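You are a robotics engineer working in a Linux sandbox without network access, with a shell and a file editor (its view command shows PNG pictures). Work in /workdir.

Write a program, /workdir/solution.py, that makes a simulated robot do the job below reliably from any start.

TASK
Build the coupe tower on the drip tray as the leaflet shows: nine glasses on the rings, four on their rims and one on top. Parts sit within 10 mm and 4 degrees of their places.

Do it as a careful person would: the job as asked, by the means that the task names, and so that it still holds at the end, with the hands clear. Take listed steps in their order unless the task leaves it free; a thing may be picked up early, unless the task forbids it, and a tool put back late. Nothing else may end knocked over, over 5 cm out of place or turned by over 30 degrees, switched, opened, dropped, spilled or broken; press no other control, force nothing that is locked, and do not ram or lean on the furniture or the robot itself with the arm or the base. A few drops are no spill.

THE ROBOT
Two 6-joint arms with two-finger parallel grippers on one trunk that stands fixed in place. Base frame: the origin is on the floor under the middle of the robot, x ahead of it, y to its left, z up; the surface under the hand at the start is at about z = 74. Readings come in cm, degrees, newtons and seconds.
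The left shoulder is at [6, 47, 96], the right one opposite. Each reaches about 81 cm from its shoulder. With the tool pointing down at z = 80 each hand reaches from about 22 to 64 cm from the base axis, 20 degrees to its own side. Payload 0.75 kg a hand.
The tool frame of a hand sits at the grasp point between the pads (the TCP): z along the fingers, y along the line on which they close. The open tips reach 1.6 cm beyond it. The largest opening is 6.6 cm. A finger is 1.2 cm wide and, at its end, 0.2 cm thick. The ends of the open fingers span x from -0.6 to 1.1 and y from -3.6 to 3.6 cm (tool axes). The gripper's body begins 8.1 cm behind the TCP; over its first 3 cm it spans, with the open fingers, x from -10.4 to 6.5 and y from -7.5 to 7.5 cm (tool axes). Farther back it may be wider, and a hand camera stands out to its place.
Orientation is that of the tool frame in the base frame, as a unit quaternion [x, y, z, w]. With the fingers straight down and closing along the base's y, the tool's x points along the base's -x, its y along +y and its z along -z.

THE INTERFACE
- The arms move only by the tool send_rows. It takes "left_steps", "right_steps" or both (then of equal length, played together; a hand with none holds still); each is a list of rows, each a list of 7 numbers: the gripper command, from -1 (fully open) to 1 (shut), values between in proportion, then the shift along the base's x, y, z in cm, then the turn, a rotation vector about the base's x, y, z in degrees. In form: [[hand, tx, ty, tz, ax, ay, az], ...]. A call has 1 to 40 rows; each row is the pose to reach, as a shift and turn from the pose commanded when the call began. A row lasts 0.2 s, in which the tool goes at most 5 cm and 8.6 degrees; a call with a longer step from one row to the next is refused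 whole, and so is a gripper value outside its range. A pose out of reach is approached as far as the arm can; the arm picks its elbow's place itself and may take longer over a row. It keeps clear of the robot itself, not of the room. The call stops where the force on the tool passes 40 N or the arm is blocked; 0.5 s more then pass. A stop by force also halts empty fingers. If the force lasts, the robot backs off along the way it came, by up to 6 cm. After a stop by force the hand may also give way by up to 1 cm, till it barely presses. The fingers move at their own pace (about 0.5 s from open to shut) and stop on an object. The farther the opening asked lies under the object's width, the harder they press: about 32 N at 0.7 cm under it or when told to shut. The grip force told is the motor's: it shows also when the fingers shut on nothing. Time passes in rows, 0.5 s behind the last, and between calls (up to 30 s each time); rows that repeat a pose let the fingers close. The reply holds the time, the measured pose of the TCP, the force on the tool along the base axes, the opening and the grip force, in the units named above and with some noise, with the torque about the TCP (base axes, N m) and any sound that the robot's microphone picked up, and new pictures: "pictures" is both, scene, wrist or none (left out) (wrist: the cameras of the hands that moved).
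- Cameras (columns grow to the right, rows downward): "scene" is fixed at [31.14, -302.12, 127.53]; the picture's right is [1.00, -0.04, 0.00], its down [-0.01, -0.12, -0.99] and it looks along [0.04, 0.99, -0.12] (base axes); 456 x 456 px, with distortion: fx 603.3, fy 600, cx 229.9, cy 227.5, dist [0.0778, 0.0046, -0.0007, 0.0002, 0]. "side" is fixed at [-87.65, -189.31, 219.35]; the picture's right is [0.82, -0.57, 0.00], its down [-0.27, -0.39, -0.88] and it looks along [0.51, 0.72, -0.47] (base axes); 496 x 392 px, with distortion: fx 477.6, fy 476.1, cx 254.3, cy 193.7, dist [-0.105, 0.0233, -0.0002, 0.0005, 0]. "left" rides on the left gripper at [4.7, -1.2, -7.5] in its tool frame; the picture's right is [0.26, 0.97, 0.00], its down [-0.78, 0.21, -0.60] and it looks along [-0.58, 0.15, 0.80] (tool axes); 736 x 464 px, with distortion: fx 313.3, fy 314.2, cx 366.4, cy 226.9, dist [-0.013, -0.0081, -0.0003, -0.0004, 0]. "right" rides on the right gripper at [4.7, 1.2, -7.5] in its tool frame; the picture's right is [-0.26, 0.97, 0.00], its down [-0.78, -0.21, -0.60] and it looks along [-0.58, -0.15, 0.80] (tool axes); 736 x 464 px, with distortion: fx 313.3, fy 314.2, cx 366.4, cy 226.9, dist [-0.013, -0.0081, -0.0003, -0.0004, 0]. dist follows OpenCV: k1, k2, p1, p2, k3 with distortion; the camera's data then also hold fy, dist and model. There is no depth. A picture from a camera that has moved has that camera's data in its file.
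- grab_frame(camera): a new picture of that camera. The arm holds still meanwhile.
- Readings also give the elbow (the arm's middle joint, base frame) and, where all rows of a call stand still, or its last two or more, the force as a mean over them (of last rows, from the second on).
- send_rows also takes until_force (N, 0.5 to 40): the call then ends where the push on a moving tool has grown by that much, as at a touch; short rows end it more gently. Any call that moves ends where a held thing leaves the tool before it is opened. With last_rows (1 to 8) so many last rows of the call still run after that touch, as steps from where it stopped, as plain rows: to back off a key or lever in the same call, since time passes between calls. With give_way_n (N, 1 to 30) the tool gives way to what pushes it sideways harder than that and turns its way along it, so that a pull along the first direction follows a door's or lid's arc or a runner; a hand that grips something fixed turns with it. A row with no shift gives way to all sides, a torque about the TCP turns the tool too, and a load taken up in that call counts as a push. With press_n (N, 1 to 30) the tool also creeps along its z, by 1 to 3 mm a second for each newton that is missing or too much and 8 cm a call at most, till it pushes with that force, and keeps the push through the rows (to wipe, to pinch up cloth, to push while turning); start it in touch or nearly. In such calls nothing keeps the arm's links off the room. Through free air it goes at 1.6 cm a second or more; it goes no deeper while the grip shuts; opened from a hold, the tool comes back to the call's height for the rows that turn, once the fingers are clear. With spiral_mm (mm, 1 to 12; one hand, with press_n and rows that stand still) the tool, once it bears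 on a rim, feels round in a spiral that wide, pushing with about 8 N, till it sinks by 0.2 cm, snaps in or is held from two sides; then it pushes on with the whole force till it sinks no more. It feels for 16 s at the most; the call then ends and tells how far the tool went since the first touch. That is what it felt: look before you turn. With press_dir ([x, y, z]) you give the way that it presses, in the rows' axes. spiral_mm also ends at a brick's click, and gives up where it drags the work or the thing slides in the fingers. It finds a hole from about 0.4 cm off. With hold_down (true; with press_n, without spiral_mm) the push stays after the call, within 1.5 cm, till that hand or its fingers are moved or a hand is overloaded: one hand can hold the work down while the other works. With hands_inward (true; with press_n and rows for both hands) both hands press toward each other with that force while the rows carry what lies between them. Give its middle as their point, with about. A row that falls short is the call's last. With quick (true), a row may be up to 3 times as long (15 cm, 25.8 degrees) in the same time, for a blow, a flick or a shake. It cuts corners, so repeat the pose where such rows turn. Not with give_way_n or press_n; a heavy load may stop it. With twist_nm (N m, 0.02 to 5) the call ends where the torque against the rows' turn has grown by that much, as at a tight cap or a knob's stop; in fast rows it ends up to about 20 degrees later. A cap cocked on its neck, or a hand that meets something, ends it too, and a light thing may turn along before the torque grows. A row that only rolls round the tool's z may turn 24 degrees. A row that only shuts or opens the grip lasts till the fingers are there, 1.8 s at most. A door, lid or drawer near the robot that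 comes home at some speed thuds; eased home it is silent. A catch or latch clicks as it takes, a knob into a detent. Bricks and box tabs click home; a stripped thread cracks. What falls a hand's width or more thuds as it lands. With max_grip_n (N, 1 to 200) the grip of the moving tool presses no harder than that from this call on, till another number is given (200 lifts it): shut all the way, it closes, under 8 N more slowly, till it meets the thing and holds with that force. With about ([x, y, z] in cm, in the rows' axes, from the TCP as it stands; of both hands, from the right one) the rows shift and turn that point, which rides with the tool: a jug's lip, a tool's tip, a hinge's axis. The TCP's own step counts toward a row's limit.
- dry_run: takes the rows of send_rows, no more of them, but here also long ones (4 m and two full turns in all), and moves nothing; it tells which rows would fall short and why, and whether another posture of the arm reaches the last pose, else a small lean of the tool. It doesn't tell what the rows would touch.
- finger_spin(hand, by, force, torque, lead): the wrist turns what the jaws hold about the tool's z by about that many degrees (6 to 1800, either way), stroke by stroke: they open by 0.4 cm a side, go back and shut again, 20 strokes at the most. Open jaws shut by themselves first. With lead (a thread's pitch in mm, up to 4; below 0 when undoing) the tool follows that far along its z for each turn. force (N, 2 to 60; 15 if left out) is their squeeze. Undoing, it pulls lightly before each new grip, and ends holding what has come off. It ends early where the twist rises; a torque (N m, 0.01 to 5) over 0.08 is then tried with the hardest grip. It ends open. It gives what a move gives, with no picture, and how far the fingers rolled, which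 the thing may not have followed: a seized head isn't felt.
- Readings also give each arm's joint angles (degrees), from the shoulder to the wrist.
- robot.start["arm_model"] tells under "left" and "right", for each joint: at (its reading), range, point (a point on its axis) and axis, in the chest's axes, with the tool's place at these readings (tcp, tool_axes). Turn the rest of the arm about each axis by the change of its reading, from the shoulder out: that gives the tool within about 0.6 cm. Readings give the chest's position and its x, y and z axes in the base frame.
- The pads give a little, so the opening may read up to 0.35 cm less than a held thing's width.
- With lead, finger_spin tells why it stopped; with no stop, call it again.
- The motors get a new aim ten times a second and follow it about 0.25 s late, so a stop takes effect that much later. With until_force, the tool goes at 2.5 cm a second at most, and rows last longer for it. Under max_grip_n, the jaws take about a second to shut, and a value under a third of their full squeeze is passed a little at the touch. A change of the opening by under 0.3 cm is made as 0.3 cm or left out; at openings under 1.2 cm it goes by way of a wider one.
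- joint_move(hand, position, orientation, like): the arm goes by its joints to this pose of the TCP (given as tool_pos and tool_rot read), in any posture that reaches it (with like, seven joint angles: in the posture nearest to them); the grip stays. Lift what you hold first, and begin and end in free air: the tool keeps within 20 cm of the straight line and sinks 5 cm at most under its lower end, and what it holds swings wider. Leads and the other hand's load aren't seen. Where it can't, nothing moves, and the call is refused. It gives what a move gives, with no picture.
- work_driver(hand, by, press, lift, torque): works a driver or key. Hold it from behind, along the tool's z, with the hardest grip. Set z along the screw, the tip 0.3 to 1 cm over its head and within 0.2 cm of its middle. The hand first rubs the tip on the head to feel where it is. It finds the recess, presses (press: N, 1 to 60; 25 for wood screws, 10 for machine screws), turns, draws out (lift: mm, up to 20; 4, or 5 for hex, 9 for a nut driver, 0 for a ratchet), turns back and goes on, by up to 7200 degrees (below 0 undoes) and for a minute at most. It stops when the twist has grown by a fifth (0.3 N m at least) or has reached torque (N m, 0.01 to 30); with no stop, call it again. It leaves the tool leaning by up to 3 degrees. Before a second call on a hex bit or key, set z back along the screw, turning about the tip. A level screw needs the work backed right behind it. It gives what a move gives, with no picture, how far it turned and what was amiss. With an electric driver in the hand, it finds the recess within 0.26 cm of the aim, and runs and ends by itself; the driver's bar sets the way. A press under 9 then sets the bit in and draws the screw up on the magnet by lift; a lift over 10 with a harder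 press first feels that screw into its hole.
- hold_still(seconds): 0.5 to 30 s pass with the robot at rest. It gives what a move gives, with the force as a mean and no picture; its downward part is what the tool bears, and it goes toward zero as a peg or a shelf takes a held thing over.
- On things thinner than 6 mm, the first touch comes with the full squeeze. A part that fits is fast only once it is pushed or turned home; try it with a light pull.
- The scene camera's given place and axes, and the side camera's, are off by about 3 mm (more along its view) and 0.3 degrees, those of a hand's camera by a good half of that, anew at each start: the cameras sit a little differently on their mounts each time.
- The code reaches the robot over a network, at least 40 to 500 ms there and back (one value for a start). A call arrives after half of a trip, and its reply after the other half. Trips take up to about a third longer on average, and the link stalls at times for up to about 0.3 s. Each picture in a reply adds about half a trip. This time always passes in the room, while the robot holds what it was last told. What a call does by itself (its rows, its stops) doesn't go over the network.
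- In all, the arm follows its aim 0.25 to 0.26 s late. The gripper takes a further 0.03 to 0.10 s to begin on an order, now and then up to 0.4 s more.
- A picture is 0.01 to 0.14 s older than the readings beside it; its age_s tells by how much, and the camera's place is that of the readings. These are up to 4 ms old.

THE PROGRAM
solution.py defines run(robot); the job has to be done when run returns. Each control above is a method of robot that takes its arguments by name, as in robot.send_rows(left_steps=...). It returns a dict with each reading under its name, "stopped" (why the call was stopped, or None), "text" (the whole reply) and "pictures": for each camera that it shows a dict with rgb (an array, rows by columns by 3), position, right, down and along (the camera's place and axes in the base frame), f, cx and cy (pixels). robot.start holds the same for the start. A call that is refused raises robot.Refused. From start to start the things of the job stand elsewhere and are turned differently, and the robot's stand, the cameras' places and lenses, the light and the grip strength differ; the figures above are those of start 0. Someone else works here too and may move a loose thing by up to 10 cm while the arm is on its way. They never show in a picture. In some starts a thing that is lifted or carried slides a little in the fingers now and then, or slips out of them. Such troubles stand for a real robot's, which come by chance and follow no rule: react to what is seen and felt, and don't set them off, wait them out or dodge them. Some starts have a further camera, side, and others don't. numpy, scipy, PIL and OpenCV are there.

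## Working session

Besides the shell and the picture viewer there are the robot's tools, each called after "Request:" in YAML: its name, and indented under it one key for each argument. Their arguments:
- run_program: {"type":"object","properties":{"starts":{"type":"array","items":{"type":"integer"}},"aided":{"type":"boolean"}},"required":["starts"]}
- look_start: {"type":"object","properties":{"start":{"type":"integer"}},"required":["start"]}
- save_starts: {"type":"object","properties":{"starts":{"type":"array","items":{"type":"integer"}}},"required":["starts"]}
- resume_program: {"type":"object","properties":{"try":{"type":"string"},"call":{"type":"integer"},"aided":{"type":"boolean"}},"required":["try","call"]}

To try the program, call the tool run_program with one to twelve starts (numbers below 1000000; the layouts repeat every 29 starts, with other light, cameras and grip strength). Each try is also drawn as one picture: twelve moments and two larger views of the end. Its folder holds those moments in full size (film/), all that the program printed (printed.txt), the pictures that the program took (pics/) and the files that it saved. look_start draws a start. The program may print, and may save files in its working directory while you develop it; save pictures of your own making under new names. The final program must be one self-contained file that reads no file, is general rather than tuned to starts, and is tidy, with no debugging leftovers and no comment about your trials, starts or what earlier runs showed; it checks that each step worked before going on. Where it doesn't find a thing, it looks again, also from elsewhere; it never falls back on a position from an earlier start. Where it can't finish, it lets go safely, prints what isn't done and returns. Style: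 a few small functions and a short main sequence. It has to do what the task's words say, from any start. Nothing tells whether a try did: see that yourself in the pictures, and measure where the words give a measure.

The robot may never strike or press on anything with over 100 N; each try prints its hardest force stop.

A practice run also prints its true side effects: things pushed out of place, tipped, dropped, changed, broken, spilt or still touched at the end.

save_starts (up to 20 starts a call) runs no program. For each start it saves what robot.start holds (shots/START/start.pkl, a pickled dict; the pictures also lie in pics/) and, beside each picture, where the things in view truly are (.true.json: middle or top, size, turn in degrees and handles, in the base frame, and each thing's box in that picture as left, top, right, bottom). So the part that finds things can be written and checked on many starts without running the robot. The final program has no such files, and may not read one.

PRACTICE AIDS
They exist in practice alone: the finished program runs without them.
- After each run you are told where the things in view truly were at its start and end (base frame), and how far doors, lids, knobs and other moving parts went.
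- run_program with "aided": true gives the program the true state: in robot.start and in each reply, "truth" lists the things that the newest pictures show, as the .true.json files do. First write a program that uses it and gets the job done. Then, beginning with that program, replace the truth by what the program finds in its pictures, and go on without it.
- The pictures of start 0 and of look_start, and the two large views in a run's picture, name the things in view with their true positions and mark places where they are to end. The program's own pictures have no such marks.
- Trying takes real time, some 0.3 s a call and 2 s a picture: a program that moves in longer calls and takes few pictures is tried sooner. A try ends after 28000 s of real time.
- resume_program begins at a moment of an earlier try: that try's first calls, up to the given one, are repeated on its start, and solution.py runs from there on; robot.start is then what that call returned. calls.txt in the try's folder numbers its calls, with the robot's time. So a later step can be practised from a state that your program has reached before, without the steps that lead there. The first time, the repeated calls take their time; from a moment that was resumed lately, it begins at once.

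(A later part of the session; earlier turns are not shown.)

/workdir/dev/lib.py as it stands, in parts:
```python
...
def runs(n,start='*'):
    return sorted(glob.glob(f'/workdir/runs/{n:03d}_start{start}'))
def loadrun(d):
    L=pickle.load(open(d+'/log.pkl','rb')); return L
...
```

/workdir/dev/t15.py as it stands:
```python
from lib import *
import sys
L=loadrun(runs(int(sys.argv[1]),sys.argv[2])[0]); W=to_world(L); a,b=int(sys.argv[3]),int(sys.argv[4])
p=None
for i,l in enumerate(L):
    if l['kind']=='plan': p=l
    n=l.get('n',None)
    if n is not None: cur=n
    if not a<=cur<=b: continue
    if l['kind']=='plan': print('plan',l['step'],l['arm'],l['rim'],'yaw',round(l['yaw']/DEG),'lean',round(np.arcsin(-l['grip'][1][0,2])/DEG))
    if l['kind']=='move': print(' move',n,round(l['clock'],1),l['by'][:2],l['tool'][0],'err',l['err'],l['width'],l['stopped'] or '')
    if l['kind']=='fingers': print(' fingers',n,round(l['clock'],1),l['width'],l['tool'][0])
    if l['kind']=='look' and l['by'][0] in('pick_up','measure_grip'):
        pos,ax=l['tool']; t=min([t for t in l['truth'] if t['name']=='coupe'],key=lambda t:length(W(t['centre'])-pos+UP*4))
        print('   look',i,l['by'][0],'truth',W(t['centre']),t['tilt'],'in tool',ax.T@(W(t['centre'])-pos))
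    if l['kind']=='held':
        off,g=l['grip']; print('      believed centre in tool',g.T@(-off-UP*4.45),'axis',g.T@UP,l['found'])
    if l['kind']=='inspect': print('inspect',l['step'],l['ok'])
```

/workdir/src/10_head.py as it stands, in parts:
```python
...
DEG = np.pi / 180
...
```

Request:
run_program:
  starts: [9,13,14,15,16,17,18,20,21,24,26,27]
  aided: true

```text
start 9: the program ran to its end; ended at 521 s after 408 calls; force stops 0; side effects: none; picture: runs/013_start9/film.png
truly, at the start (base frame, cm): coupe middle [25.2, 20.9, 78.4], turned 80.0 degrees; coupe middle [36.9, 14.9, 78.4], turned 86.0 degrees; coupe middle [46.5, 16.5, 78.4], turned 90.0 degrees; coupe middle [26.0, 32.7, 78.4], turned 99.0 degrees; coupe middle [41.9, 25.6, 78.4], turned 90.0 degrees; coupe middle [58.8, 29.6, 78.4], turned 111.0 degrees; coupe middle [43.6, 36.1, 78.4], turned 112.0 degrees; coupe middle [22.7, -21.2, 78.4], turned 85.0 degrees; coupe middle [39.9, -21.5, 78.4], turned 89.0 degrees; coupe middle [60.0, -37.8, 78.4], turned 113.0 degrees; coupe middle [29.8, -30.6, 78.4], turned 87.0 degrees; coupe middle [40.7, -33.4, 78.4], turned 97.0 degrees; coupe middle [49.2, -44.2, 78.4], turned 82.0 degrees; coupe middle [28.6, -46.5, 78.4], turned 56.0 degrees; drip tray middle [38.5, -3.0, 74.8], turned -90.0 degrees; tower leaflet middle [64.1, -6.4, 87.3], turned -94.0 degrees
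truly, at the end (base frame, cm): coupe middle [25.2, 20.9, 78.4], turned 80.0 degrees; coupe middle [36.9, 14.9, 78.4], turned 86.0 degrees; coupe middle [46.5, 16.5, 78.4], turned 90.0 degrees; coupe middle [26.0, 32.7, 78.4], turned 99.0 degrees; coupe middle [41.9, 25.6, 78.4], turned 90.0 degrees; coupe middle [58.8, 29.6, 78.4], turned 111.0 degrees; coupe middle [43.6, 36.1, 78.4], turned 112.0 degrees; coupe middle [22.7, -21.2, 78.4], turned 85.0 degrees; coupe middle [39.9, -21.5, 78.4], turned 89.0 degrees; coupe middle [60.0, -37.8, 78.4], turned 113.0 degrees; coupe middle [29.8, -30.6, 78.4], turned 87.0 degrees; coupe middle [40.7, -33.4, 78.4], turned 97.0 degrees; coupe middle [49.2, -44.2, 78.4], turned 82.0 degrees; coupe middle [28.6, -46.5, 78.4], turned 56.0 degrees; drip tray middle [38.5, -3.0, 74.8], turned -90.0 degrees; absinthe glass middle [26.7, -57.5, 79.0], turned 90.0 degrees
survey 12 views 14 spare
Trying again: the fingers shut on nothing.
survey 12 views 14 spare
Trying again: the fingers shut on nothing.
survey 12 views 14 spare
Trying again: the fingers shut on nothing.
survey 12 views 14 spare
Trying again: the fingers shut on nothing.
survey 12 views 14 spare
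Trying again: the fingers shut on nothing.
survey 12 views 14 spare
Trying again: a coupe is not where it was.
tray looks 2
survey 13 views 7 spare
Not done: the left arm stopped: stopped in row 5 (left hand): the arm was blocked (hand on the other arm); the commanded pose is now the measured one. 0 of 14 coupes are in the tower.
SCORE 14 worst 25.65 tilt 0 tray [38.5, -3.0, 74.8]

start 13: the program ran to its end; ended at 798 s after 530 calls; force stops 0; side effects: none; picture: runs/013_start13/film.png
truly, at the start (base frame, cm): coupe middle [31.0, 20.8, 78.4], turned 87.0 degrees; coupe middle [41.0, 21.5, 78.4], turned 90.0 degrees; coupe middle [50.5, 24.3, 78.4], turned 90.0 degrees; coupe middle [36.0, 32.7, 78.4], turned 87.0 degrees; coupe middle [49.2, 37.6, 78.4], turned 148.0 degrees; coupe middle [65.4, 29.4, 78.4], turned -71.0 degrees; coupe middle [29.3, 45.9, 78.4], turned 56.0 degrees; coupe middle [27.8, -17.1, 78.4], turned 86.0 degrees; coupe middle [45.8, -17.6, 78.4], turned 88.0 degrees; coupe middle [49.4, -40.9, 78.4], turned 55.0 degrees; coupe middle [31.1, -28.0, 78.4], turned 101.0 degrees; coupe middle [45.4, -29.9, 78.4], turned 80.0 degrees; coupe middle [61.5, -29.7, 78.4], turned 140.0 degrees; coupe middle [30.3, -41.1, 78.4], turned 133.0 degrees; drip tray middle [43.5, 2.0, 74.8], turned -90.0 degrees; tower leaflet middle [71.3, -0.7, 87.3], turned -84.0 degrees
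truly, at the end (base frame, cm): coupe middle [51.3, 9.8, 78.9], turned 62.0 degrees; coupe middle [43.4, 9.9, 78.9], turned 64.0 degrees; coupe middle [35.7, 9.9, 78.9], turned 61.0 degrees; coupe middle [47.4, 5.8, 87.8], turned 20.0 degrees; coupe middle [39.7, 5.9, 87.8], turned 95.0 degrees; coupe middle [51.2, 1.8, 78.9], turned -39.0 degrees; coupe middle [43.4, 1.7, 96.7], turned -46.0 degrees; coupe middle [51.3, -6.2, 78.9], turned 119.0 degrees; coupe middle [43.5, 1.9, 78.9], turned 156.0 degrees; coupe middle [47.6, -2.0, 87.8], turned 149.0 degrees; coupe middle [35.7, 2.0, 78.9], turned 140.0 degrees; coupe middle [35.6, -6.0, 78.9], turned 113.0 degrees; coupe middle [43.5, -5.8, 78.9], turned 47.0 degrees; coupe middle [39.7, -2.1, 87.8], turned -156.0 degrees; absinthe glass middle [41.2, -52.5, 79.0], turned 90.0 degrees; absinthe glass middle [31.7, -52.5, 79.0], turned 90.0 degrees
survey 12 views 14 spare
slid 201 [ 0.53 -0.05  0.06]
The tower stands.
SCORE 14 worst 0.51 tilt 0 tray [43.5, 2.0, 74.8]

start 14: the program ran to its end; ended at 665 s after 536 calls; force stops 0; side effects: none; picture: runs/013_start14/film.png
truly, at the start (base frame, cm): coupe middle [23.1, 20.6, 78.4], turned 85.0 degrees; coupe middle [39.3, 20.3, 78.4], turned 90.0 degrees; coupe middle [58.3, 31.1, 78.4], turned 164.0 degrees; coupe middle [30.4, 32.5, 78.4], turned 73.0 degrees; coupe middle [42.6, 29.6, 78.4], turned 89.0 degrees; coupe middle [48.9, 19.8, 78.4], turned 180.0 degrees; coupe middle [42.7, 40.4, 78.4], turned -57.0 degrees; coupe middle [23.7, -17.3, 78.4], turned 94.0 degrees; coupe middle [35.4, -16.7, 78.4], turned 84.0 degrees; coupe middle [51.6, -35.6, 78.4], turned -13.0 degrees; coupe middle [31.5, -26.8, 78.4],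 turned 89.0 degrees; coupe middle [41.3, -26.7, 78.4], turned 90.0 degrees; coupe middle [50.0, -16.3, 78.4], turned 1.0 degrees; coupe middle [38.6, -39.9, 78.4], turned 126.0 degrees; drip tray middle [38.5, 2.0, 74.8], turned -90.0 degrees; tower leaflet middle [66.9, 2.0, 87.3], turned -90.0 degrees
truly, at the end (base frame, cm): coupe middle [38.5, 9.8, 78.9], turned 75.0 degrees; coupe middle [46.6, 9.6, 78.9], turned 71.0 degrees; coupe middle [34.5, 6.0, 87.8], turned -157.0 degrees; coupe middle [42.5, 5.8, 87.8], turned 23.0 degrees; coupe middle [30.6, 9.9, 78.9], turned 50.0 degrees; coupe middle [46.5, 2.0, 78.9], turned 140.0 degrees; coupe middle [38.5, 1.9, 96.7], turned -167.0 degrees; coupe middle [38.6, -6.0, 78.9], turned 91.0 degrees; coupe middle [38.4, 1.7, 78.9], turned 120.0 degrees; coupe middle [42.5, -2.0, 87.8], turned 10.0 degrees; coupe middle [30.6, -5.9, 78.9], turned 106.0 degrees; coupe middle [30.8, 2.1, 78.9], turned 129.0 degrees; coupe middle [46.6, -6.0, 78.9], turned 19.0 degrees; coupe middle [34.6, -2.0, 87.8], turned -174.0 degrees; absinthe glass middle [36.2, -52.5, 79.0], turned 90.0 degrees; absinthe glass middle [26.7, -52.5, 79.0], turned 90.0 degrees
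survey 12 views 14 spare
The tower stands.
SCORE 14 worst 0.5 tilt 0 tray [38.5, 2.0, 74.8]

start 15: the program ran to its end; ended at 687 s after 563 calls; force stops 0; side effects: none; picture: runs/013_start15/film.png
truly, at the start (base frame, cm): coupe middle [26.2, 15.8, 78.4], turned 78.0 degrees; coupe middle [37.2, 15.1, 78.4], turned 89.0 degrees; coupe middle [46.5, 16.5, 78.4], turned 90.0 degrees; coupe middle [28.6, 26.2, 78.4], turned 76.0 degrees; coupe middle [44.4, 31.6, 78.4], turned -168.0 degrees; coupe middle [61.6, 26.5, 78.4], turned -146.0 degrees; coupe middle [33.0, 36.7, 78.4], turned -168.0 degrees; coupe middle [25.2, -21.7, 78.4], turned 92.0 degrees; coupe middle [35.1, -21.5, 78.4], turned 90.0 degrees; coupe middle [44.8, -23.7, 78.4], turned 85.0 degrees; coupe middle [24.6, -32.7, 78.4], turned 91.0 degrees; coupe middle [43.5, -42.9, 78.4], turned -158.0 degrees; coupe middle [58.3, -37.8, 78.4], turned -117.0 degrees; coupe middle [29.0, -48.2, 78.4], turned -168.0 degrees; drip tray middle [38.5, -3.0, 74.8], turned -90.0 degrees; tower leaflet middle [65.4, -6.2, 87.3], turned -85.0 degrees
truly, at the end (base frame, cm): coupe middle [38.5, -2.9, 78.9], turned 45.0 degrees; coupe middle [46.4, 4.8, 78.9], turned 61.0 degrees; coupe middle [38.5, 5.2, 78.9], turned 73.0 degrees; coupe middle [30.7, -3.2, 78.9], turned 53.0 degrees; coupe middle [42.5, 1.0, 87.8], turned 113.0 degrees; coupe middle [30.5, 4.7, 78.9], turned -89.0 degrees; coupe middle [34.6, 0.8, 87.8], turned 136.0 degrees; coupe middle [46.1, -10.9, 78.9], turned 104.0 degrees; coupe middle [46.4, -2.9, 78.9], turned 135.0 degrees; coupe middle [38.3, -10.9, 78.9], turned 108.0 degrees; coupe middle [30.5, -10.9, 78.9], turned 111.0 degrees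; coupe middle [34.6, -7.0, 87.8], turned -113.0 degrees; coupe middle [42.3, -6.9, 87.8], turned -150.0 degrees; coupe middle [38.3, -3.2, 96.7], turned -55.0 degrees; absinthe glass middle [36.2, -57.5, 79.0], turned 90.0 degrees; absinthe glass middle [26.7, -57.5, 79.0], turned 90.0 degrees
survey 12 views 14 spare
unseen in hand, call 137
slid 224 [ 0.25 -0.28  0.56]
slid 292 [ 0.46 -0.08  0.14]
slid 517 [0.09 0.34 0.59]
nudge 13 [ 0.36  0.22 -0.27]
The tower stands.
SCORE 14 worst 0.5 tilt 0 tray [38.5, -3.0, 74.8]

start 16: the program ran to its end; ended at 650 s after 536 calls; force stops 0; side effects: none; picture: runs/013_start16/film.png
truly, at the start (base frame, cm): coupe middle [24.3, 15.9, 78.4], turned 96.0 degrees; coupe middle [38.1, 15.2, 78.4], turned 91.0 degrees; coupe middle [51.3, 25.0, 78.4], turned -118.0 degrees; coupe middle [48.3, 35.5, 78.4], turned 89.0 degrees; coupe middle [36.5, 24.4, 78.4], turned 89.0 degrees; coupe middle [62.5, 30.8, 78.4], turned -175.0 degrees; coupe middle [28.8, 35.3, 78.4], turned -82.0 degrees; coupe middle [23.3, -22.4, 78.4], turned 103.0 degrees; coupe middle [36.1, -21.7, 78.4], turned -99.0 degrees; coupe middle [52.2, -30.8, 78.4], turned -62.0 degrees; coupe middle [31.5, -38.1, 78.4], turned 6.0 degrees; coupe middle [41.3, -31.7, 78.4], turned 90.0 degrees; coupe middle [54.3, -46.0, 78.4], turned -152.0 degrees; coupe middle [36.5, -48.5, 78.4], turned 177.0 degrees; drip tray middle [38.5, -3.0, 74.8], turned -90.0 degrees; tower leaflet middle [66.9, -3.0, 87.3], turned -90.0 degrees
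truly, at the end (base frame, cm): coupe middle [38.6, -3.1, 78.9], turned 69.0 degrees; coupe middle [46.4, 4.8, 78.9], turned 71.0 degrees; coupe middle [30.6, -3.1, 78.9], turned -127.0 degrees; coupe middle [34.5, 0.8, 87.8], turned 46.0 degrees; coupe middle [38.4, 5.0, 78.9], turned 72.0 degrees; coupe middle [30.4, 4.7, 78.9], turned -112.0 degrees; coupe middle [42.3, 0.7, 87.8], turned -149.0 degrees; coupe middle [46.4, -10.9, 78.9], turned 114.0 degrees; coupe middle [46.2, -3.1, 78.9], turned -56.0 degrees; coupe middle [38.5, -10.9, 78.9], turned -84.0 degrees; coupe middle [42.5, -7.0, 87.8], turned 59.0 degrees; coupe middle [30.6, -11.1, 78.9], turned 129.0 degrees; coupe middle [34.6, -6.9, 87.8], turned -168.0 degrees; coupe middle [38.6, -3.0, 96.7], turned -67.0 degrees; absinthe glass middle [36.2, -57.5, 79.0], turned 90.0 degrees; absinthe glass middle [26.7, -57.5, 79.0], turned 90.0 degrees
survey 12 views 14 spare
The tower stands.
SCORE 14 worst 0.45 tilt 0 tray [38.5, -3.0, 74.8]

start 17: the program ran to its end; ended at 628 s after 532 calls; force stops 0; side effects: none; picture: runs/013_start17/film.png
truly, at the start (base frame, cm): coupe middle [30.2, 20.9, 78.4], turned -75.0 degrees; coupe middle [40.4, 20.4, 78.4], turned 83.0 degrees; coupe middle [46.0, 41.4, 78.4], turned 169.0 degrees; coupe middle [26.5, 30.8, 78.4], turned 92.0 degrees; coupe middle [48.8, 30.8, 78.4], turned -91.0 degrees; coupe middle [59.5, 33.7, 78.4], turned -119.0 degrees; coupe middle [27.6, 40.4, 78.4], turned -2.0 degrees; coupe middle [23.6, -16.0, 78.4], turned 92.0 degrees; coupe middle [36.3, -17.2, 78.4], turned 91.0 degrees; coupe middle [46.6, -17.3, 78.4], turned 91.0 degrees; coupe middle [28.4, -28.9, 78.4], turned -105.0 degrees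; coupe middle [41.3, -26.7, 78.4], turned 90.0 degrees; coupe middle [63.3, -29.5, 78.4], turned -42.0 degrees; coupe middle [46.8, -39.9, 78.4], turned 47.0 degrees; drip tray middle [38.5, 2.0, 74.8], turned -90.0 degrees; tower leaflet middle [65.6, 0.0, 87.3], turned -85.0 degrees
truly, at the end (base frame, cm): coupe middle [46.4, 9.9, 78.9], turned -88.0 degrees; coupe middle [46.4, 1.9, 78.9], turned 28.0 degrees; coupe middle [38.5, 2.0, 96.7], turned 85.0 degrees; coupe middle [30.5, 9.9, 78.9], turned 71.0 degrees; coupe middle [38.5, 9.9, 78.9], turned -106.0 degrees; coupe middle [42.3, 5.9, 87.8], turned -49.0 degrees; coupe middle [34.4, 6.0, 87.8], turned -46.0 degrees; coupe middle [46.5, -5.8, 78.9], turned 96.0 degrees; coupe middle [38.5, 2.0, 78.9], turned 137.0 degrees; coupe middle [38.4, -5.9, 78.9], turned 107.0 degrees; coupe middle [42.5, -1.9, 87.8], turned -54.0 degrees; coupe middle [30.6, -5.9, 78.9], turned 115.0 degrees; coupe middle [30.6, 2.3, 78.9], turned -111.0 degrees; coupe middle [34.5, -2.1, 87.8], turned 84.0 degrees; absinthe glass middle [36.2, -52.5, 79.0], turned 90.0 degrees; absinthe glass middle [26.7, -52.5, 79.0], turned 90.0 degrees
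survey 12 views 14 spare
slid 265 [ 0.35  0.14 -0.03]
The tower stands.
SCORE 14 worst 0.36 tilt 0 tray [38.5, 2.0, 74.8]

start 18: the program ran to its end; ended at 638 s after 534 calls; force stops 0; side effects: none; picture: runs/013_start18/film.png
truly, at the start (base frame, cm): coupe middle [24.5, 16.3, 78.4], turned 87.0 degrees; coupe middle [34.2, 16.3, 78.4], turned -89.0 degrees; coupe middle [45.9, 15.6, 78.4], turned 83.0 degrees; coupe middle [23.9, 28.4, 78.4], turned 89.0 degrees; coupe middle [49.0, 35.5, 78.4], turned 163.0 degrees; coupe middle [58.7, 24.1, 78.4], turned 77.0 degrees; coupe middle [37.9, 32.4, 78.4], turned 72.0 degrees; coupe middle [24.5, -22.0, 78.4], turned 89.0 degrees; coupe middle [35.8, -21.5, 78.4], turned 79.0 degrees; coupe middle [47.0, -28.0, 78.4], turned 9.0 degrees; coupe middle [33.7, -33.3, 78.4], turned -84.0 degrees; coupe middle [50.6, -44.4, 78.4], turned 156.0 degrees; coupe middle [57.8, -33.3, 78.4], turned 106.0 degrees; coupe middle [36.3, -46.2, 78.4], turned -104.0 degrees; drip tray middle [38.5, -3.0, 74.8], turned -90.0 degrees; tower leaflet middle [64.7, -5.3, 87.3], turned -95.0 degrees
truly, at the end (base frame, cm): coupe middle [38.5, -3.1, 78.9], turned 56.0 degrees; coupe middle [38.6, 4.9, 78.9], turned -100.0 degrees; coupe middle [46.4, 5.0, 78.9], turned 55.0 degrees; coupe middle [30.7, 4.6, 78.9], turned 78.0 degrees; coupe middle [34.5, 0.9, 87.8], turned 134.0 degrees; coupe middle [30.7, -3.2, 78.9], turned 99.0 degrees; coupe middle [42.6, 0.9, 87.8], turned 2.0 degrees; coupe middle [46.4, -11.0, 78.9], turned 93.0 degrees; coupe middle [46.5, -3.1, 78.9], turned 122.0 degrees; coupe middle [38.3, -11.0, 78.9], turned 30.0 degrees; coupe middle [30.8, -10.7, 78.9],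 turned -51.0 degrees; coupe middle [34.6, -7.4, 87.8], turned 167.0 degrees; coupe middle [42.5, -7.0, 87.8], turned 69.0 degrees; coupe middle [38.6, -3.0, 96.7], turned 5.0 degrees; absinthe glass middle [36.2, -57.5, 79.0], turned 90.0 degrees; absinthe glass middle [26.7, -57.5, 79.0], turned 90.0 degrees
tray looks 2
survey 12 views 14 spare
slid 368 [ 0.52  0.07 -0.01]
The tower stands.
SCORE 14 worst 0.55 tilt 0 tray [38.5, -3.0, 74.8]

start 20: the program ran to its end; ended at 694 s after 582 calls; force stops 0; side effects: none; picture: runs/013_start20/film.png
truly, at the start (base frame, cm): coupe middle [25.9, 16.0, 78.4], turned 98.0 degrees; coupe middle [36.7, 16.5, 78.4], turned 89.0 degrees; coupe middle [47.4, 17.7, 78.4], turned 85.0 degrees; coupe middle [33.4, 26.5, 78.4], turned 97.0 degrees; coupe middle [44.2, 30.7, 78.4], turned -142.0 degrees; coupe middle [59.4, 34.4, 78.4], turned -172.0 degrees; coupe middle [30.7, 36.7, 78.4], turned -87.0 degrees; coupe middle [26.1, -22.3, 78.4], turned 88.0 degrees; coupe middle [36.2, -21.2, 78.4], turned 84.0 degrees; coupe middle [47.5, -21.1, 78.4], turned 95.0 degrees; coupe middle [29.4, -40.8, 78.4], turned -83.0 degrees; coupe middle [45.8, -31.4, 78.4], turned 87.0 degrees; coupe middle [60.7, -40.2, 78.4], turned -110.0 degrees; coupe middle [43.5, -45.8, 78.4], turned -118.0 degrees; drip tray middle [38.5, -3.0, 74.8], turned -90.0 degrees; tower leaflet middle [66.2, -0.4, 87.3], turned -99.0 degrees
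truly, at the end (base frame, cm): coupe middle [38.9, 5.0, 78.9], turned 94.0 degrees; coupe middle [46.2, 5.0, 78.9], turned 62.0 degrees; coupe middle [38.3, -2.9, 78.9], turned 36.0 degrees; coupe middle [30.6, -3.3, 78.9], turned 58.0 degrees; coupe middle [30.5, 5.1, 78.9], turned -173.0 degrees; coupe middle [42.2, 0.9, 87.8], turned -139.0 degrees; coupe middle [34.6, 0.6, 87.8], turned -140.0 degrees; coupe middle [38.4, -11.1, 78.9], turned 93.0 degrees; coupe middle [46.4, -10.8, 78.9], turned 101.0 degrees; coupe middle [46.4, -3.1, 78.9], turned 139.0 degrees; coupe middle [42.6, -7.0, 87.8], turned -33.0 degrees; coupe middle [30.6, -10.9, 78.9], turned 119.0 degrees; coupe middle [38.5, -3.0, 96.7], turned -175.0 degrees; coupe middle [34.6, -7.1, 87.8], turned -68.0 degrees; absinthe glass middle [36.2, -57.5, 79.0], turned 90.0 degrees; absinthe glass middle [26.7, -57.5, 79.0], turned 90.0 degrees
survey 12 views 14 spare
Trying again: a coupe is not where it was.
survey 12 views 13 spare
The tower stands.
SCORE 14 worst 0.5 tilt 0 tray [38.5, -3.0, 74.8]

start 21: the program ran to its end; ended at 831 s after 530 calls; force stops 0; side effects: none; picture: runs/013_start21/film.png
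truly, at the start (base frame, cm): coupe middle [24.7, 20.4, 78.4], turned 81.0 degrees; coupe middle [34.7, 21.4, 78.4], turned 85.0 degrees; coupe middle [45.5, 22.4, 78.4], turned 78.0 degrees; coupe middle [30.7, 30.7, 78.4], turned 90.0 degrees; coupe middle [52.0, 40.2, 78.4], turned 22.0 degrees; coupe middle [60.5, 29.3, 78.4], turned 175.0 degrees; coupe middle [37.1, 41.6, 78.4], turned -135.0 degrees; coupe middle [25.1, -19.3, 78.4], turned 87.0 degrees; coupe middle [35.7, -17.5, 78.4], turned 89.0 degrees; coupe middle [49.1, -17.7, 78.4], turned 118.0 degrees; coupe middle [30.6, -31.3, 78.4], turned -98.0 degrees; coupe middle [49.2, -41.6, 78.4], turned 5.0 degrees; coupe middle [63.9, -28.0, 78.4], turned 163.0 degrees; coupe middle [24.3, -41.9, 78.4], turned 78.0 degrees; drip tray middle [38.5, 2.0, 74.8], turned -90.0 degrees; tower leaflet middle [66.6, 1.6, 87.3], turned -87.0 degrees
truly, at the end (base frame, cm): coupe middle [46.4, 2.0, 78.9], turned 48.0 degrees; coupe middle [46.4, 9.9, 78.9], turned 68.0 degrees; coupe middle [38.4, 10.0, 78.9], turned 49.0 degrees; coupe middle [42.6, 6.0, 87.8], turned 41.0 degrees; coupe middle [34.7, 6.0, 87.8], turned 47.0 degrees; coupe middle [30.5, 9.6, 78.9], turned -123.0 degrees; coupe middle [38.6, 1.9, 96.7], turned 118.0 degrees; coupe middle [38.5, -6.0, 78.9], turned 82.0 degrees; coupe middle [46.4, -5.7, 78.9], turned 106.0 degrees; coupe middle [38.6, 1.9, 78.9], turned 151.0 degrees; coupe middle [30.8, -5.6, 78.9], turned -75.0 degrees; coupe middle [42.4, -2.1, 87.8], turned 41.0 degrees; coupe middle [30.3, 2.1, 78.9], turned 102.0 degrees; coupe middle [34.6, -2.0, 87.8], turned 146.0 degrees; absinthe glass middle [36.2, -52.5, 79.0], turned 90.0 degrees; absinthe glass middle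 [26.7, -52.5, 79.0], turned 90.0 degrees
survey 12 views 14 spare
The tower stands.
SCORE 14 worst 0.51 tilt 0 tray [38.5, 2.0, 74.8]

start 24: the program ran to its end; ended at 751 s after 587 calls; force stops 0; side effects: none; picture: runs/013_start24/film.png
truly, at the start (base frame, cm): coupe middle [24.0, 15.7, 78.4], turned 91.0 degrees; coupe middle [33.8, 15.2, 78.4], turned 88.0 degrees; coupe middle [46.8, 15.5, 78.4], turned 90.0 degrees; coupe middle [61.5, 37.3, 78.4], turned 64.0 degrees; coupe middle [37.9, 25.9, 78.4], turned 88.0 degrees; coupe middle [49.2, 30.8, 78.4], turned 116.0 degrees; coupe middle [27.2, 34.5, 78.4], turned -174.0 degrees; coupe middle [24.9, -22.0, 78.4], turned 78.0 degrees; coupe middle [37.2, -21.3, 78.4], turned 90.0 degrees; coupe middle [47.3, -22.2, 78.4], turned 91.0 degrees; coupe middle [26.7, -36.7, 78.4], turned 175.0 degrees; coupe middle [38.7, -36.3, 78.4], turned 97.0 degrees; coupe middle [58.1, -29.1, 78.4], turned -97.0 degrees; coupe middle [56.2, -42.8, 78.4], turned 41.0 degrees; drip tray middle [38.5, -3.0, 74.8], turned -90.0 degrees; tower leaflet middle [62.6, -1.7, 87.3], turned -89.0 degrees
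truly, at the end (base frame, cm): coupe middle [38.6, -3.0, 78.9], turned 62.0 degrees; coupe middle [46.4, 4.9, 78.9], turned 62.0 degrees; coupe middle [38.5, 4.8, 78.9], turned 74.0 degrees; coupe middle [34.5, 0.8, 87.8], turned 129.0 degrees; coupe middle [30.6, -3.0, 78.9], turned 48.0 degrees; coupe middle [30.7, 4.9, 78.9], turned 104.0 degrees; coupe middle [42.5, 0.7, 87.8], turned 121.0 degrees; coupe middle [46.4, -11.0, 78.9], turned 81.0 degrees; coupe middle [46.4, -3.0, 78.9], turned 136.0 degrees; coupe middle [38.5, -11.0, 78.9], turned 110.0 degrees; coupe middle [34.3, -7.1, 87.8], turned -153.0 degrees; coupe middle [42.4, -7.2, 87.8], turned 152.0 degrees; coupe middle [30.5, -10.8, 78.9], turned -135.0 degrees; coupe middle [38.5, -3.1, 96.7], turned 6.0 degrees; absinthe glass middle [36.2, -57.5, 79.0], turned 90.0 degrees; absinthe glass middle [26.7, -57.5, 79.0], turned 90.0 degrees
survey 12 views 14 spare
Trying again: a coupe is not where it was.
survey 12 views 11 spare
The tower stands.
SCORE 14 worst 0.43 tilt 0 tray [38.5, -3.0, 74.8]

start 26: the program ran to its end; ended at 705 s after 580 calls; force stops 0; side effects: none; picture: runs/013_start26/film.png
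truly, at the start (base frame, cm): coupe middle [35.5, 21.6, 78.4], turned 89.0 degrees; coupe middle [68.1, 37.3, 78.4], turned -179.0 degrees; coupe middle [47.8, 21.1, 78.4], turned 102.0 degrees; coupe middle [35.0, 30.7, 78.4], turned 92.0 degrees; coupe middle [46.3, 30.7, 78.4], turned 90.0 degrees; coupe middle [57.3, 34.6, 78.4], turned 86.0 degrees; coupe middle [46.5, 41.0, 78.4], turned -59.0 degrees; coupe middle [30.7, -18.9, 78.4], turned 76.0 degrees; coupe middle [43.6, -17.0, 78.4], turned 71.0 degrees; coupe middle [56.5, -29.7, 78.4], turned 34.0 degrees; coupe middle [45.0, -30.1, 78.4], turned -102.0 degrees; coupe middle [33.9, -37.6, 78.4], turned -149.0 degrees; coupe middle [55.9, -17.7, 78.4], turned -171.0 degrees; coupe middle [49.8, -47.0, 78.4], turned -92.0 degrees; drip tray middle [43.5, 2.0, 74.8], turned -90.0 degrees; tower leaflet middle [72.8, 1.9, 87.3], turned -88.0 degrees
truly, at the end (base frame, cm): coupe middle [51.4, 1.9, 78.9], turned 20.0 degrees; coupe middle [43.7, 9.9, 78.9], turned -125.0 degrees; coupe middle [51.4, 9.9, 78.9], turned 75.0 degrees; coupe middle [47.3, 5.9, 87.8], turned 34.0 degrees; coupe middle [35.6, 9.7, 78.9], turned 51.0 degrees; coupe middle [39.6, 5.9, 87.8], turned 101.0 degrees; coupe middle [43.7, 1.9, 96.7], turned -144.0 degrees; coupe middle [43.6, -6.0, 78.9], turned 92.0 degrees; coupe middle [51.4, -5.8, 78.9], turned 120.0 degrees; coupe middle [35.7, 2.0, 78.9], turned 50.0 degrees; coupe middle [35.6, -6.0, 78.9], turned -70.0 degrees; coupe middle [47.6, -2.2, 87.8], turned -56.0 degrees; coupe middle [43.7, 2.1, 78.9], turned -137.0 degrees; coupe middle [39.7, -2.0, 87.8], turned -28.0 degrees; absinthe glass middle [41.2, -52.5, 79.0], turned 90.0 degrees; absinthe glass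 middle [31.7, -52.5, 79.0], turned 90.0 degrees
survey 12 views 14 spare
Trying again: a coupe is not where it was.
survey 12 views 14 spare
slid 563 [ 0.11 -0.25  0.35]
The tower stands.
SCORE 14 worst 0.43 tilt 0 tray [43.5, 2.0, 74.8]

start 27: the program ran to its end; ended at 633 s after 538 calls; force stops 0; side effects: none; picture: runs/013_start27/film.png
truly, at the start (base frame, cm): coupe middle [24.0, 14.9, 78.4], turned 92.0 degrees; coupe middle [33.4, 15.4, 78.4], turned 90.0 degrees; coupe middle [59.6, 40.0, 78.4], turned 120.0 degrees; coupe middle [25.1, 25.7, 78.4], turned 62.0 degrees; coupe middle [38.4, 25.3, 78.4], turned 96.0 degrees; coupe middle [54.0, 27.5, 78.4], turned -34.0 degrees; coupe middle [37.6, 37.6, 78.4], turned -60.0 degrees; coupe middle [25.5, -21.5, 78.4], turned 80.0 degrees; coupe middle [37.2, -20.9, 78.4], turned 92.0 degrees; coupe middle [48.2, -22.4, 78.4], turned 79.0 degrees; coupe middle [22.9, -33.6, 78.4], turned 88.0 degrees; coupe middle [37.4, -31.1, 78.4], turned -163.0 degrees; coupe middle [60.5, -39.7, 78.4], turned -57.0 degrees; coupe middle [39.8, -43.2, 78.4], turned 24.0 degrees; drip tray middle [38.5, -3.0, 74.8], turned -90.0 degrees; tower leaflet middle [64.7, -2.7, 87.3], turned -91.0 degrees
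truly, at the end (base frame, cm): coupe middle [46.4, 4.8, 78.9], turned 86.0 degrees; coupe middle [38.7, -3.0, 78.9], turned 56.0 degrees; coupe middle [34.7, 1.1, 87.8], turned 149.0 degrees; coupe middle [30.7, -3.0, 78.9], turned 40.0 degrees; coupe middle [38.6, 5.1, 78.9], turned 78.0 degrees; coupe middle [30.8, 4.9, 78.9], turned 22.0 degrees; coupe middle [42.6, 1.0, 87.8], turned -134.0 degrees; coupe middle [46.3, -11.0, 78.9], turned 91.0 degrees; coupe middle [46.5, -3.0, 78.9], turned 146.0 degrees; coupe middle [38.7, -11.0, 78.9], turned 95.0 degrees; coupe middle [42.5, -7.1, 87.8], turned 133.0 degrees; coupe middle [30.5, -10.9, 78.9], turned -132.0 degrees; coupe middle [34.4, -6.8, 87.8], turned -122.0 degrees; coupe middle [38.7, -3.2, 96.7], turned 138.0 degrees; absinthe glass middle [36.2, -57.5, 79.0], turned 90.0 degrees; absinthe glass middle [26.7, -57.5, 79.0], turned 90.0 degrees
survey 12 views 14 spare
The tower stands.
SCORE 14 worst 0.41 tilt 0 tray [38.5, -3.0, 74.8]
```

```bash
cd /workdir; cd dev; python3 - <<'EOF'
from lib import *
L=loadrun(runs(13,'9')[0])
for i,l in enumerate(L):
    if l['kind']=='tray': print('tray',i,l['tray'][0],np.arctan2(l['tray'][1][1,0],l['tray'][1][0,0])/DEG)
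for a in('left','right'):
    e=[l for l in L if l['kind']=='look' and l['arm']==a][-1]['errors']; print(a,e[:6]/DEG,e[6:12],e[12:]/DEG)
EOF
python3 t15.py 13 9 78 100 | cut -c1-200; python3 t15.py 13 9 335 408 | grep -v "look_at" | cut -c1-200
```

```text
tray 6 [38.31 -4.41 74.45] -1.3714305473578916
tray 29 [38.29 -4.38 74.45] -1.4101156825077794
tray 53 [38.27 -4.38 74.45] -1.3460349707133819
tray 102 [38.31 -4.39 74.45] -1.3711339496888584
tray 158 [38.31 -4.41 74.45] -1.3721071127483837
tray 214 [38.31 -4.41 74.45] -1.354509000625881
tray 270 [38.31 -4.39 74.45] -1.3630504210462255
tray 326 [38.29 -4.4  74.45] -1.380903621588941
tray 383 [38.3  -4.39 74.45] -1.361603727636625
left [-1.23 -0.39  0.46 -0.76  2.86 -1.1 ] [ 2.22 -0.73 -0.29 -0.35  0.14  0.34] [-0.18 -0.16 -0.02  0.1   0.   -0.2   0.04 -0.09]
right [-0.69 -0.46  0.09 -2.13  1.08 -2.7 ] [-0.76 -0.37 -0.1  -0.04 -0.03 -0.06] [-0.03 -0.02 -0.01  0.07  0.02  0.14 -0.14  0.22]
 move 78 107.9 ['look_at', 'survey'] [ 24.03 -43.63 104.09] err [0.09 0.09 0.23] 6.61 
 move 80 109.8 ['park', 'survey'] [ 35.77 -40.6  108.37] err [-0.21 -0.32 -0.44] 6.61 
plan 0 right [ 22.1  -22.19  82.69] yaw 57 lean 0
 fingers 81 111.4 2.27 [ 35.85 -40.57 108.36]
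 move 82 114.0 ['pick_up', 'bring'] [ 17.55 -18.88  96.69] err [0.04 0.09 0.01] 2.27 
 move 83 115.4 ['line', 'pick_up'] [ 17.52 -18.86  91.76] err [0.01 0.12 0.14] 2.27 
   look 86 pick_up truth [ 22.08 -22.23  78.4 ] 0 in tool [ 0.32 -2.37 14.31]
 move 85 117.0 ['line', 'pick_up'] [ 18.44 -19.58  86.98] err [0.01 0.05 0.04] 2.27 
   look 88 pick_up truth [ 22.08 -22.23  78.4 ] 0 in tool [ 0.23 -2.35  9.43]
 move 87 118.3 ['line', 'pick_up'] [ 18.69 -19.78  85.86] err [-0.12  0.09  0.69] 2.27 
   look 90 pick_up truth [ 22.08 -22.23  78.4 ] 0 in tool [ 0.12 -2.31  8.24]
 move 89 119.6 ['line', 'pick_up'] [ 18.7  -19.86  85.72] err [-0.42  0.22  2.03] 2.27 
 move 90 120.6 ['line', 'pick_up'] [ 18.7  -19.88  85.7 ] err [-0.56  0.29  2.68] 2.27 
   look 93 pick_up truth [ 22.08 -22.23  78.4 ] 0 in tool [ 0.05 -2.31  8.07]
 fingers 92 122.5 0.0 [ 18.72 -19.92  85.64]
 fingers 93 123.9 2.3 [ 18.81 -19.96  85.64]
 move 94 125.1 ['line', 'let_go'] [ 18.52 -19.17  88.57] err [-0.08  0.65  1.96] 2.3 
 move 95 126.1 ['line', 'let_go'] [ 18.16 -19.49  88.88] err [-0.04  0.05  0.33] 2.3 
 move 96 127.5 ['line', 'let_go'] [ 17.49 -17.8   94.27] err [ 0.51  0.9  -0.09] 2.3 
 move 97 130.2 ['park', 'build'] [ 36.99 -40.32 109.02] err [ 1.02 -0.04  0.22] 2.3 
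 move 98 132.8 ['find_tray', 'find_tray'] [ 30.36 -12.65  99.44] err [ 0.04 -0.6  -0.45] 2.3 
 move 100 135.7 ['look_at', 'inspect'] [43.62 -6.5  97.48] err [ 0.61  0.41 -0.83] 2.3 
 move 340 438.8 ['park', 'survey'] [ 34.98 -40.17 104.14] err [-0.99  0.11 -4.66] 2.3 
plan 0 right [ 22.14 -22.46  83.16] yaw 57 lean 0
 fingers 341 440.2 2.3 [ 35.03 -40.11 104.18]
 move 342 442.8 ['pick_up', 'bring'] [ 13.66 -19.65  96.65] err [-3.91 -0.44 -0.03] 2.3 
 move 343 444.4 ['line', 'pick_up'] [ 15.05 -21.78  92.31] err [-2.52 -2.57  0.22] 2.3 
   look 366 pick_up truth [ 22.08 -22.23  78.4 ] 0 in tool [-3.96 -3.78 14.59]
 move 345 446.2 ['line', 'pick_up'] [ 15.51 -21.74  87.7 ] err [-2.92 -2.14  0.76] 2.3 
   look 368 pick_up truth [ 22.08 -22.23  78.4 ] 0 in tool [-3.02 -4.6  10.  ]
 move 347 447.9 ['line', 'pick_up'] [ 15.35 -22.8   85.68] err [-3.48 -2.92  0.56] 2.3 
   look 370 pick_up truth [ 22.08 -22.23  78.4 ] 0 in tool [-4.23 -4.47  7.83]
 move 349 449.3 ['line', 'pick_up'] [ 14.99 -23.7   85.14] err [-4.17 -3.64  1.53] 2.3 
 move 350 450.9 ['line', 'pick_up'] [ 14.82 -23.74  85.57] err [-4.48 -3.59  2.64] 2.3 
   look 373 pick_up truth [ 22.08 -22.23  78.4 ] 0 in tool [-5.35 -4.6   7.56]
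 fingers 352 452.4 2.3 [ 14.82 -23.77  85.54]
 move 353 453.8 ['line', 'let_go'] [ 16.18 -21.22  90.79] err [1.45 2.46 4.26] 2.3 
 move 354 455.4 ['line', 'let_go'] [ 14.06 -25.24  90.54] err [-0.5  -1.75  2.02] 2.3 
 move 355 456.8 ['line', 'let_go'] [ 17.75 -20.37  93.78] err [ 3.71  2.53 -0.69] 2.3 
 move 356 461.2 ['park', 'build'] [ 43.41 -49.99 104.88] err [ 7.44 -9.72 -3.93] 2.3 
 move 357 464.4 ['find_tray', 'find_tray'] [ 26.58 -11.96  93.87] err [-3.74  0.09 -6.03] 2.3 
 move 359 467.2 ['find_tray', 'find_tray'] [ 34.32 -10.07 101.79] err [4.   1.99 1.9 ] 2.3 
 move 367 475.0 ['park', 'inspect'] [47.11 -7.55 98.45] err [ 11.14  32.72 -10.35] 2.3 
inspect 0 False
 move 380 489.5 ['park', 'survey'] [ 38.14  37.26 108.14] err [ 0.45 -0.14 -0.32] 6.61 
 move 393 498.7 ['park', 'survey'] [41.52  1.73 90.31] err [  5.54  42.01 -18.5 ] 2.3 
 fingers 397 504.9 2.3 [ 36.42   8.65 103.69]
 move 398 505.7 ['line', 'let_go'] [ 35.87   8.08 103.74] err [-0.5  -0.57 -0.95] 2.3 
 move 399 507.3 ['line', 'let_go'] [ 35.55   8.22 106.8 ] err [-0.72 -0.43  0.11] 2.27 
 move 400 508.7 ['line', 'let_go'] [ 35.8    8.65 112.7 ] err [-0.19  0.01  0.02] 2.27 
 move 401 511.3 ['park', 'run'] [ 38.27  37.09 108.89] err [ 0.58 -0.3   0.43] 2.27 
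 fingers 402 512.5 2.3 [37.82  3.68 88.62]
 move 403 513.3 ['line', 'let_go'] [37.84  3.69 88.62] err [ 0.23  0.4  -0.91] 2.3 
 move 404 514.9 ['line', 'let_go'] [37.03  1.99 87.91] err [-0.4  -0.86 -3.52] 2.3 
 move 405 516.9 ['line', 'let_go'] [31.89 -5.76 84.04] err [ -4.78  -7.05 -12.81] 2.3 
 move 406 520.4 ['park', 'run'] [  6.41 -23.54  95.99] err [-29.56  16.74 -12.81] 2.3 
```

```bash
cd /workdir/dev; python3 - <<'EOF'
from lib import *
L=loadrun(runs(13,'9')[0])
for l in L:
    if l['kind']=='move' and l['n'] in(85,87,89,90): print(l['n'],'cmd',l['command']/DEG,'q',l['q']/DEG,'goal',l['path'][-1]/DEG); 
    if l['kind']=='move' and l['n'] in(87,90): print(l['text'])
print(L[-1]['start']['arm_model']['right'])
EOF
```

```text
85 cmd [ 73.81  16.51 112.92 -14.49  54.76  29.13] q [ 74.05  16.24 112.96 -14.4   54.89  28.83] goal [ 74.02  16.27 113.02 -14.36  54.88  28.9 ]
87 cmd [ 72.98  18.72 114.4  -15.32  51.13  29.77] q [ 73.42  17.69 113.75 -14.7   52.87  29.22] goal [ 73.22  18.45 114.44 -15.22  51.26  29.48]
clock: 118.3
left_tool_pos: [37.55, 38.87, 108.68]
left_tool_rot: [0.129, 0.989, -0.012, 0.075]
left_wrist_force: [-2.4, 0.2, -0.8]
left_wrist_torque: [-0.02, -0.05, -0.01]
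left_width: 6.61
left_gripper_force: 0.2
left_joint angles: [14.3, -11.9, 0.0, 98.3, 0.3, 84.9, -0.7]
left_elbow: [5.7, 47.08, 126.58]
right_tool_pos: [18.62, -18.8, 85.74]
right_tool_rot: [-0.448, 0.888, -0.091, 0.054]
right_wrist_force: [0.3, 0.5, 4.4]
right_wrist_torque: [-0.23, 0.11, -0.1]
right_width: 2.27
right_gripper_force: 0.0
right_joint angles: [73.3, 6.5, 0.0, 125.0, -14.6, 52.9, 29.1]
right_elbow: [8.71, -38.1, 125.1]
right hand out of reach, approached as far as the arm can: row 2 (row 2: the arm would meet the robot's body; short by 0.7 cm and 0.0 degrees)
right joints allow a turn about the tool's z of: [140.0, -200.0]
chest position: [-0.0, 0.01, 95.99]
chest axes: [[1.0, 0.0, 0.0], [0.0, 1.0, 0.0], [0.0, 0.0, 1.0]]
89 cmd [ 72.22  21.19 115.85 -16.47  47.14  30.55] q [ 73.36  17.77 114.   -14.77  52.54  29.27] goal [ 72.57  20.44 115.47 -16.06  48.25  30.1 ]
90 cmd [ 71.54  23.55 116.98 -17.52  43.72  31.26] q [ 73.29  17.8  113.99 -14.66  52.57  29.14] goal [ 72.27  21.4  115.89 -16.49  46.87  30.41]
clock: 120.6
left_tool_pos: [37.56, 38.87, 108.68]
left_tool_rot: [0.129, 0.989, -0.012, 0.075]
left_wrist_force: [-1.7, 1.0, -1.8]
left_wrist_torque: [0.05, -0.03, 0.03]
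left_width: 6.61
left_gripper_force: 0.1
left_joint angles: [14.3, -11.9, 0.0, 98.3, 0.3, 84.9, -0.7]
left_elbow: [5.7, 47.08, 126.58]
right_tool_pos: [18.63, -18.9, 85.58]
right_tool_rot: [-0.448, 0.888, -0.091, 0.053]
right_wrist_force: [-1.1, 0.4, 3.9]
right_wrist_torque: [-0.28, 0.09, -0.06]
right_width: 2.27
right_gripper_force: 0.1
right_joint angles: [73.3, 6.6, 0.0, 125.2, -14.7, 52.6, 29.1]
right_elbow: [8.71, -38.01, 125.1]
right hand out of reach, approached as far as the arm can: row 2 (row 2: the arm would meet the robot's body; short by 0.3 cm and 0.0 degrees)
right joints allow a turn about the tool's z of: [0.0, -200.0]
chest position: [-0.0, 0.01, 95.99]
chest axes: [[1.0, 0.0, 0.0], [0.0, 1.0, 0.0], [0.0, 0.0, 1.0]]
{'at': [50.6, 9.44, 0.0, 78.68, -0.03, 92.42, 50.47], 'range': [[-175.0, 175.0], [-104.0, 70.0], [0.0, 0.0], [2.0, 178.0], [-175.0, 175.0], [-105.0, 126.0], [-175.0, 175.0]], 'point': [[6.0, -47.0, -4.81], [6.0, -47.0, 0.0], [6.0, -47.0, 0.0], [12.85, -38.66, 28.62], [25.54, -23.21, 29.27], [31.88, -15.49, 29.6], [31.82, -15.57, 19.13]], 'axis': [[0.0, 0.0, 1.0], [-0.7728, 0.6347, 0.0], [0.0, 0.0, 0.0], [-0.7728, 0.6347, 0.0], [0.6344, 0.7723, 0.0327], [-0.7727, 0.6347, -0.0005], [-0.0056, -0.0077, -1.0]], 'slides': [False, False, False, False, False, False, False], 'tcp': [31.78, -15.64, 9.63], 'tool_axes': [[-1.0, -0.0015, 0.0048], [-0.0015, 1.0, -0.0077], [-0.0048, -0.0077, -1.0]]}
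```

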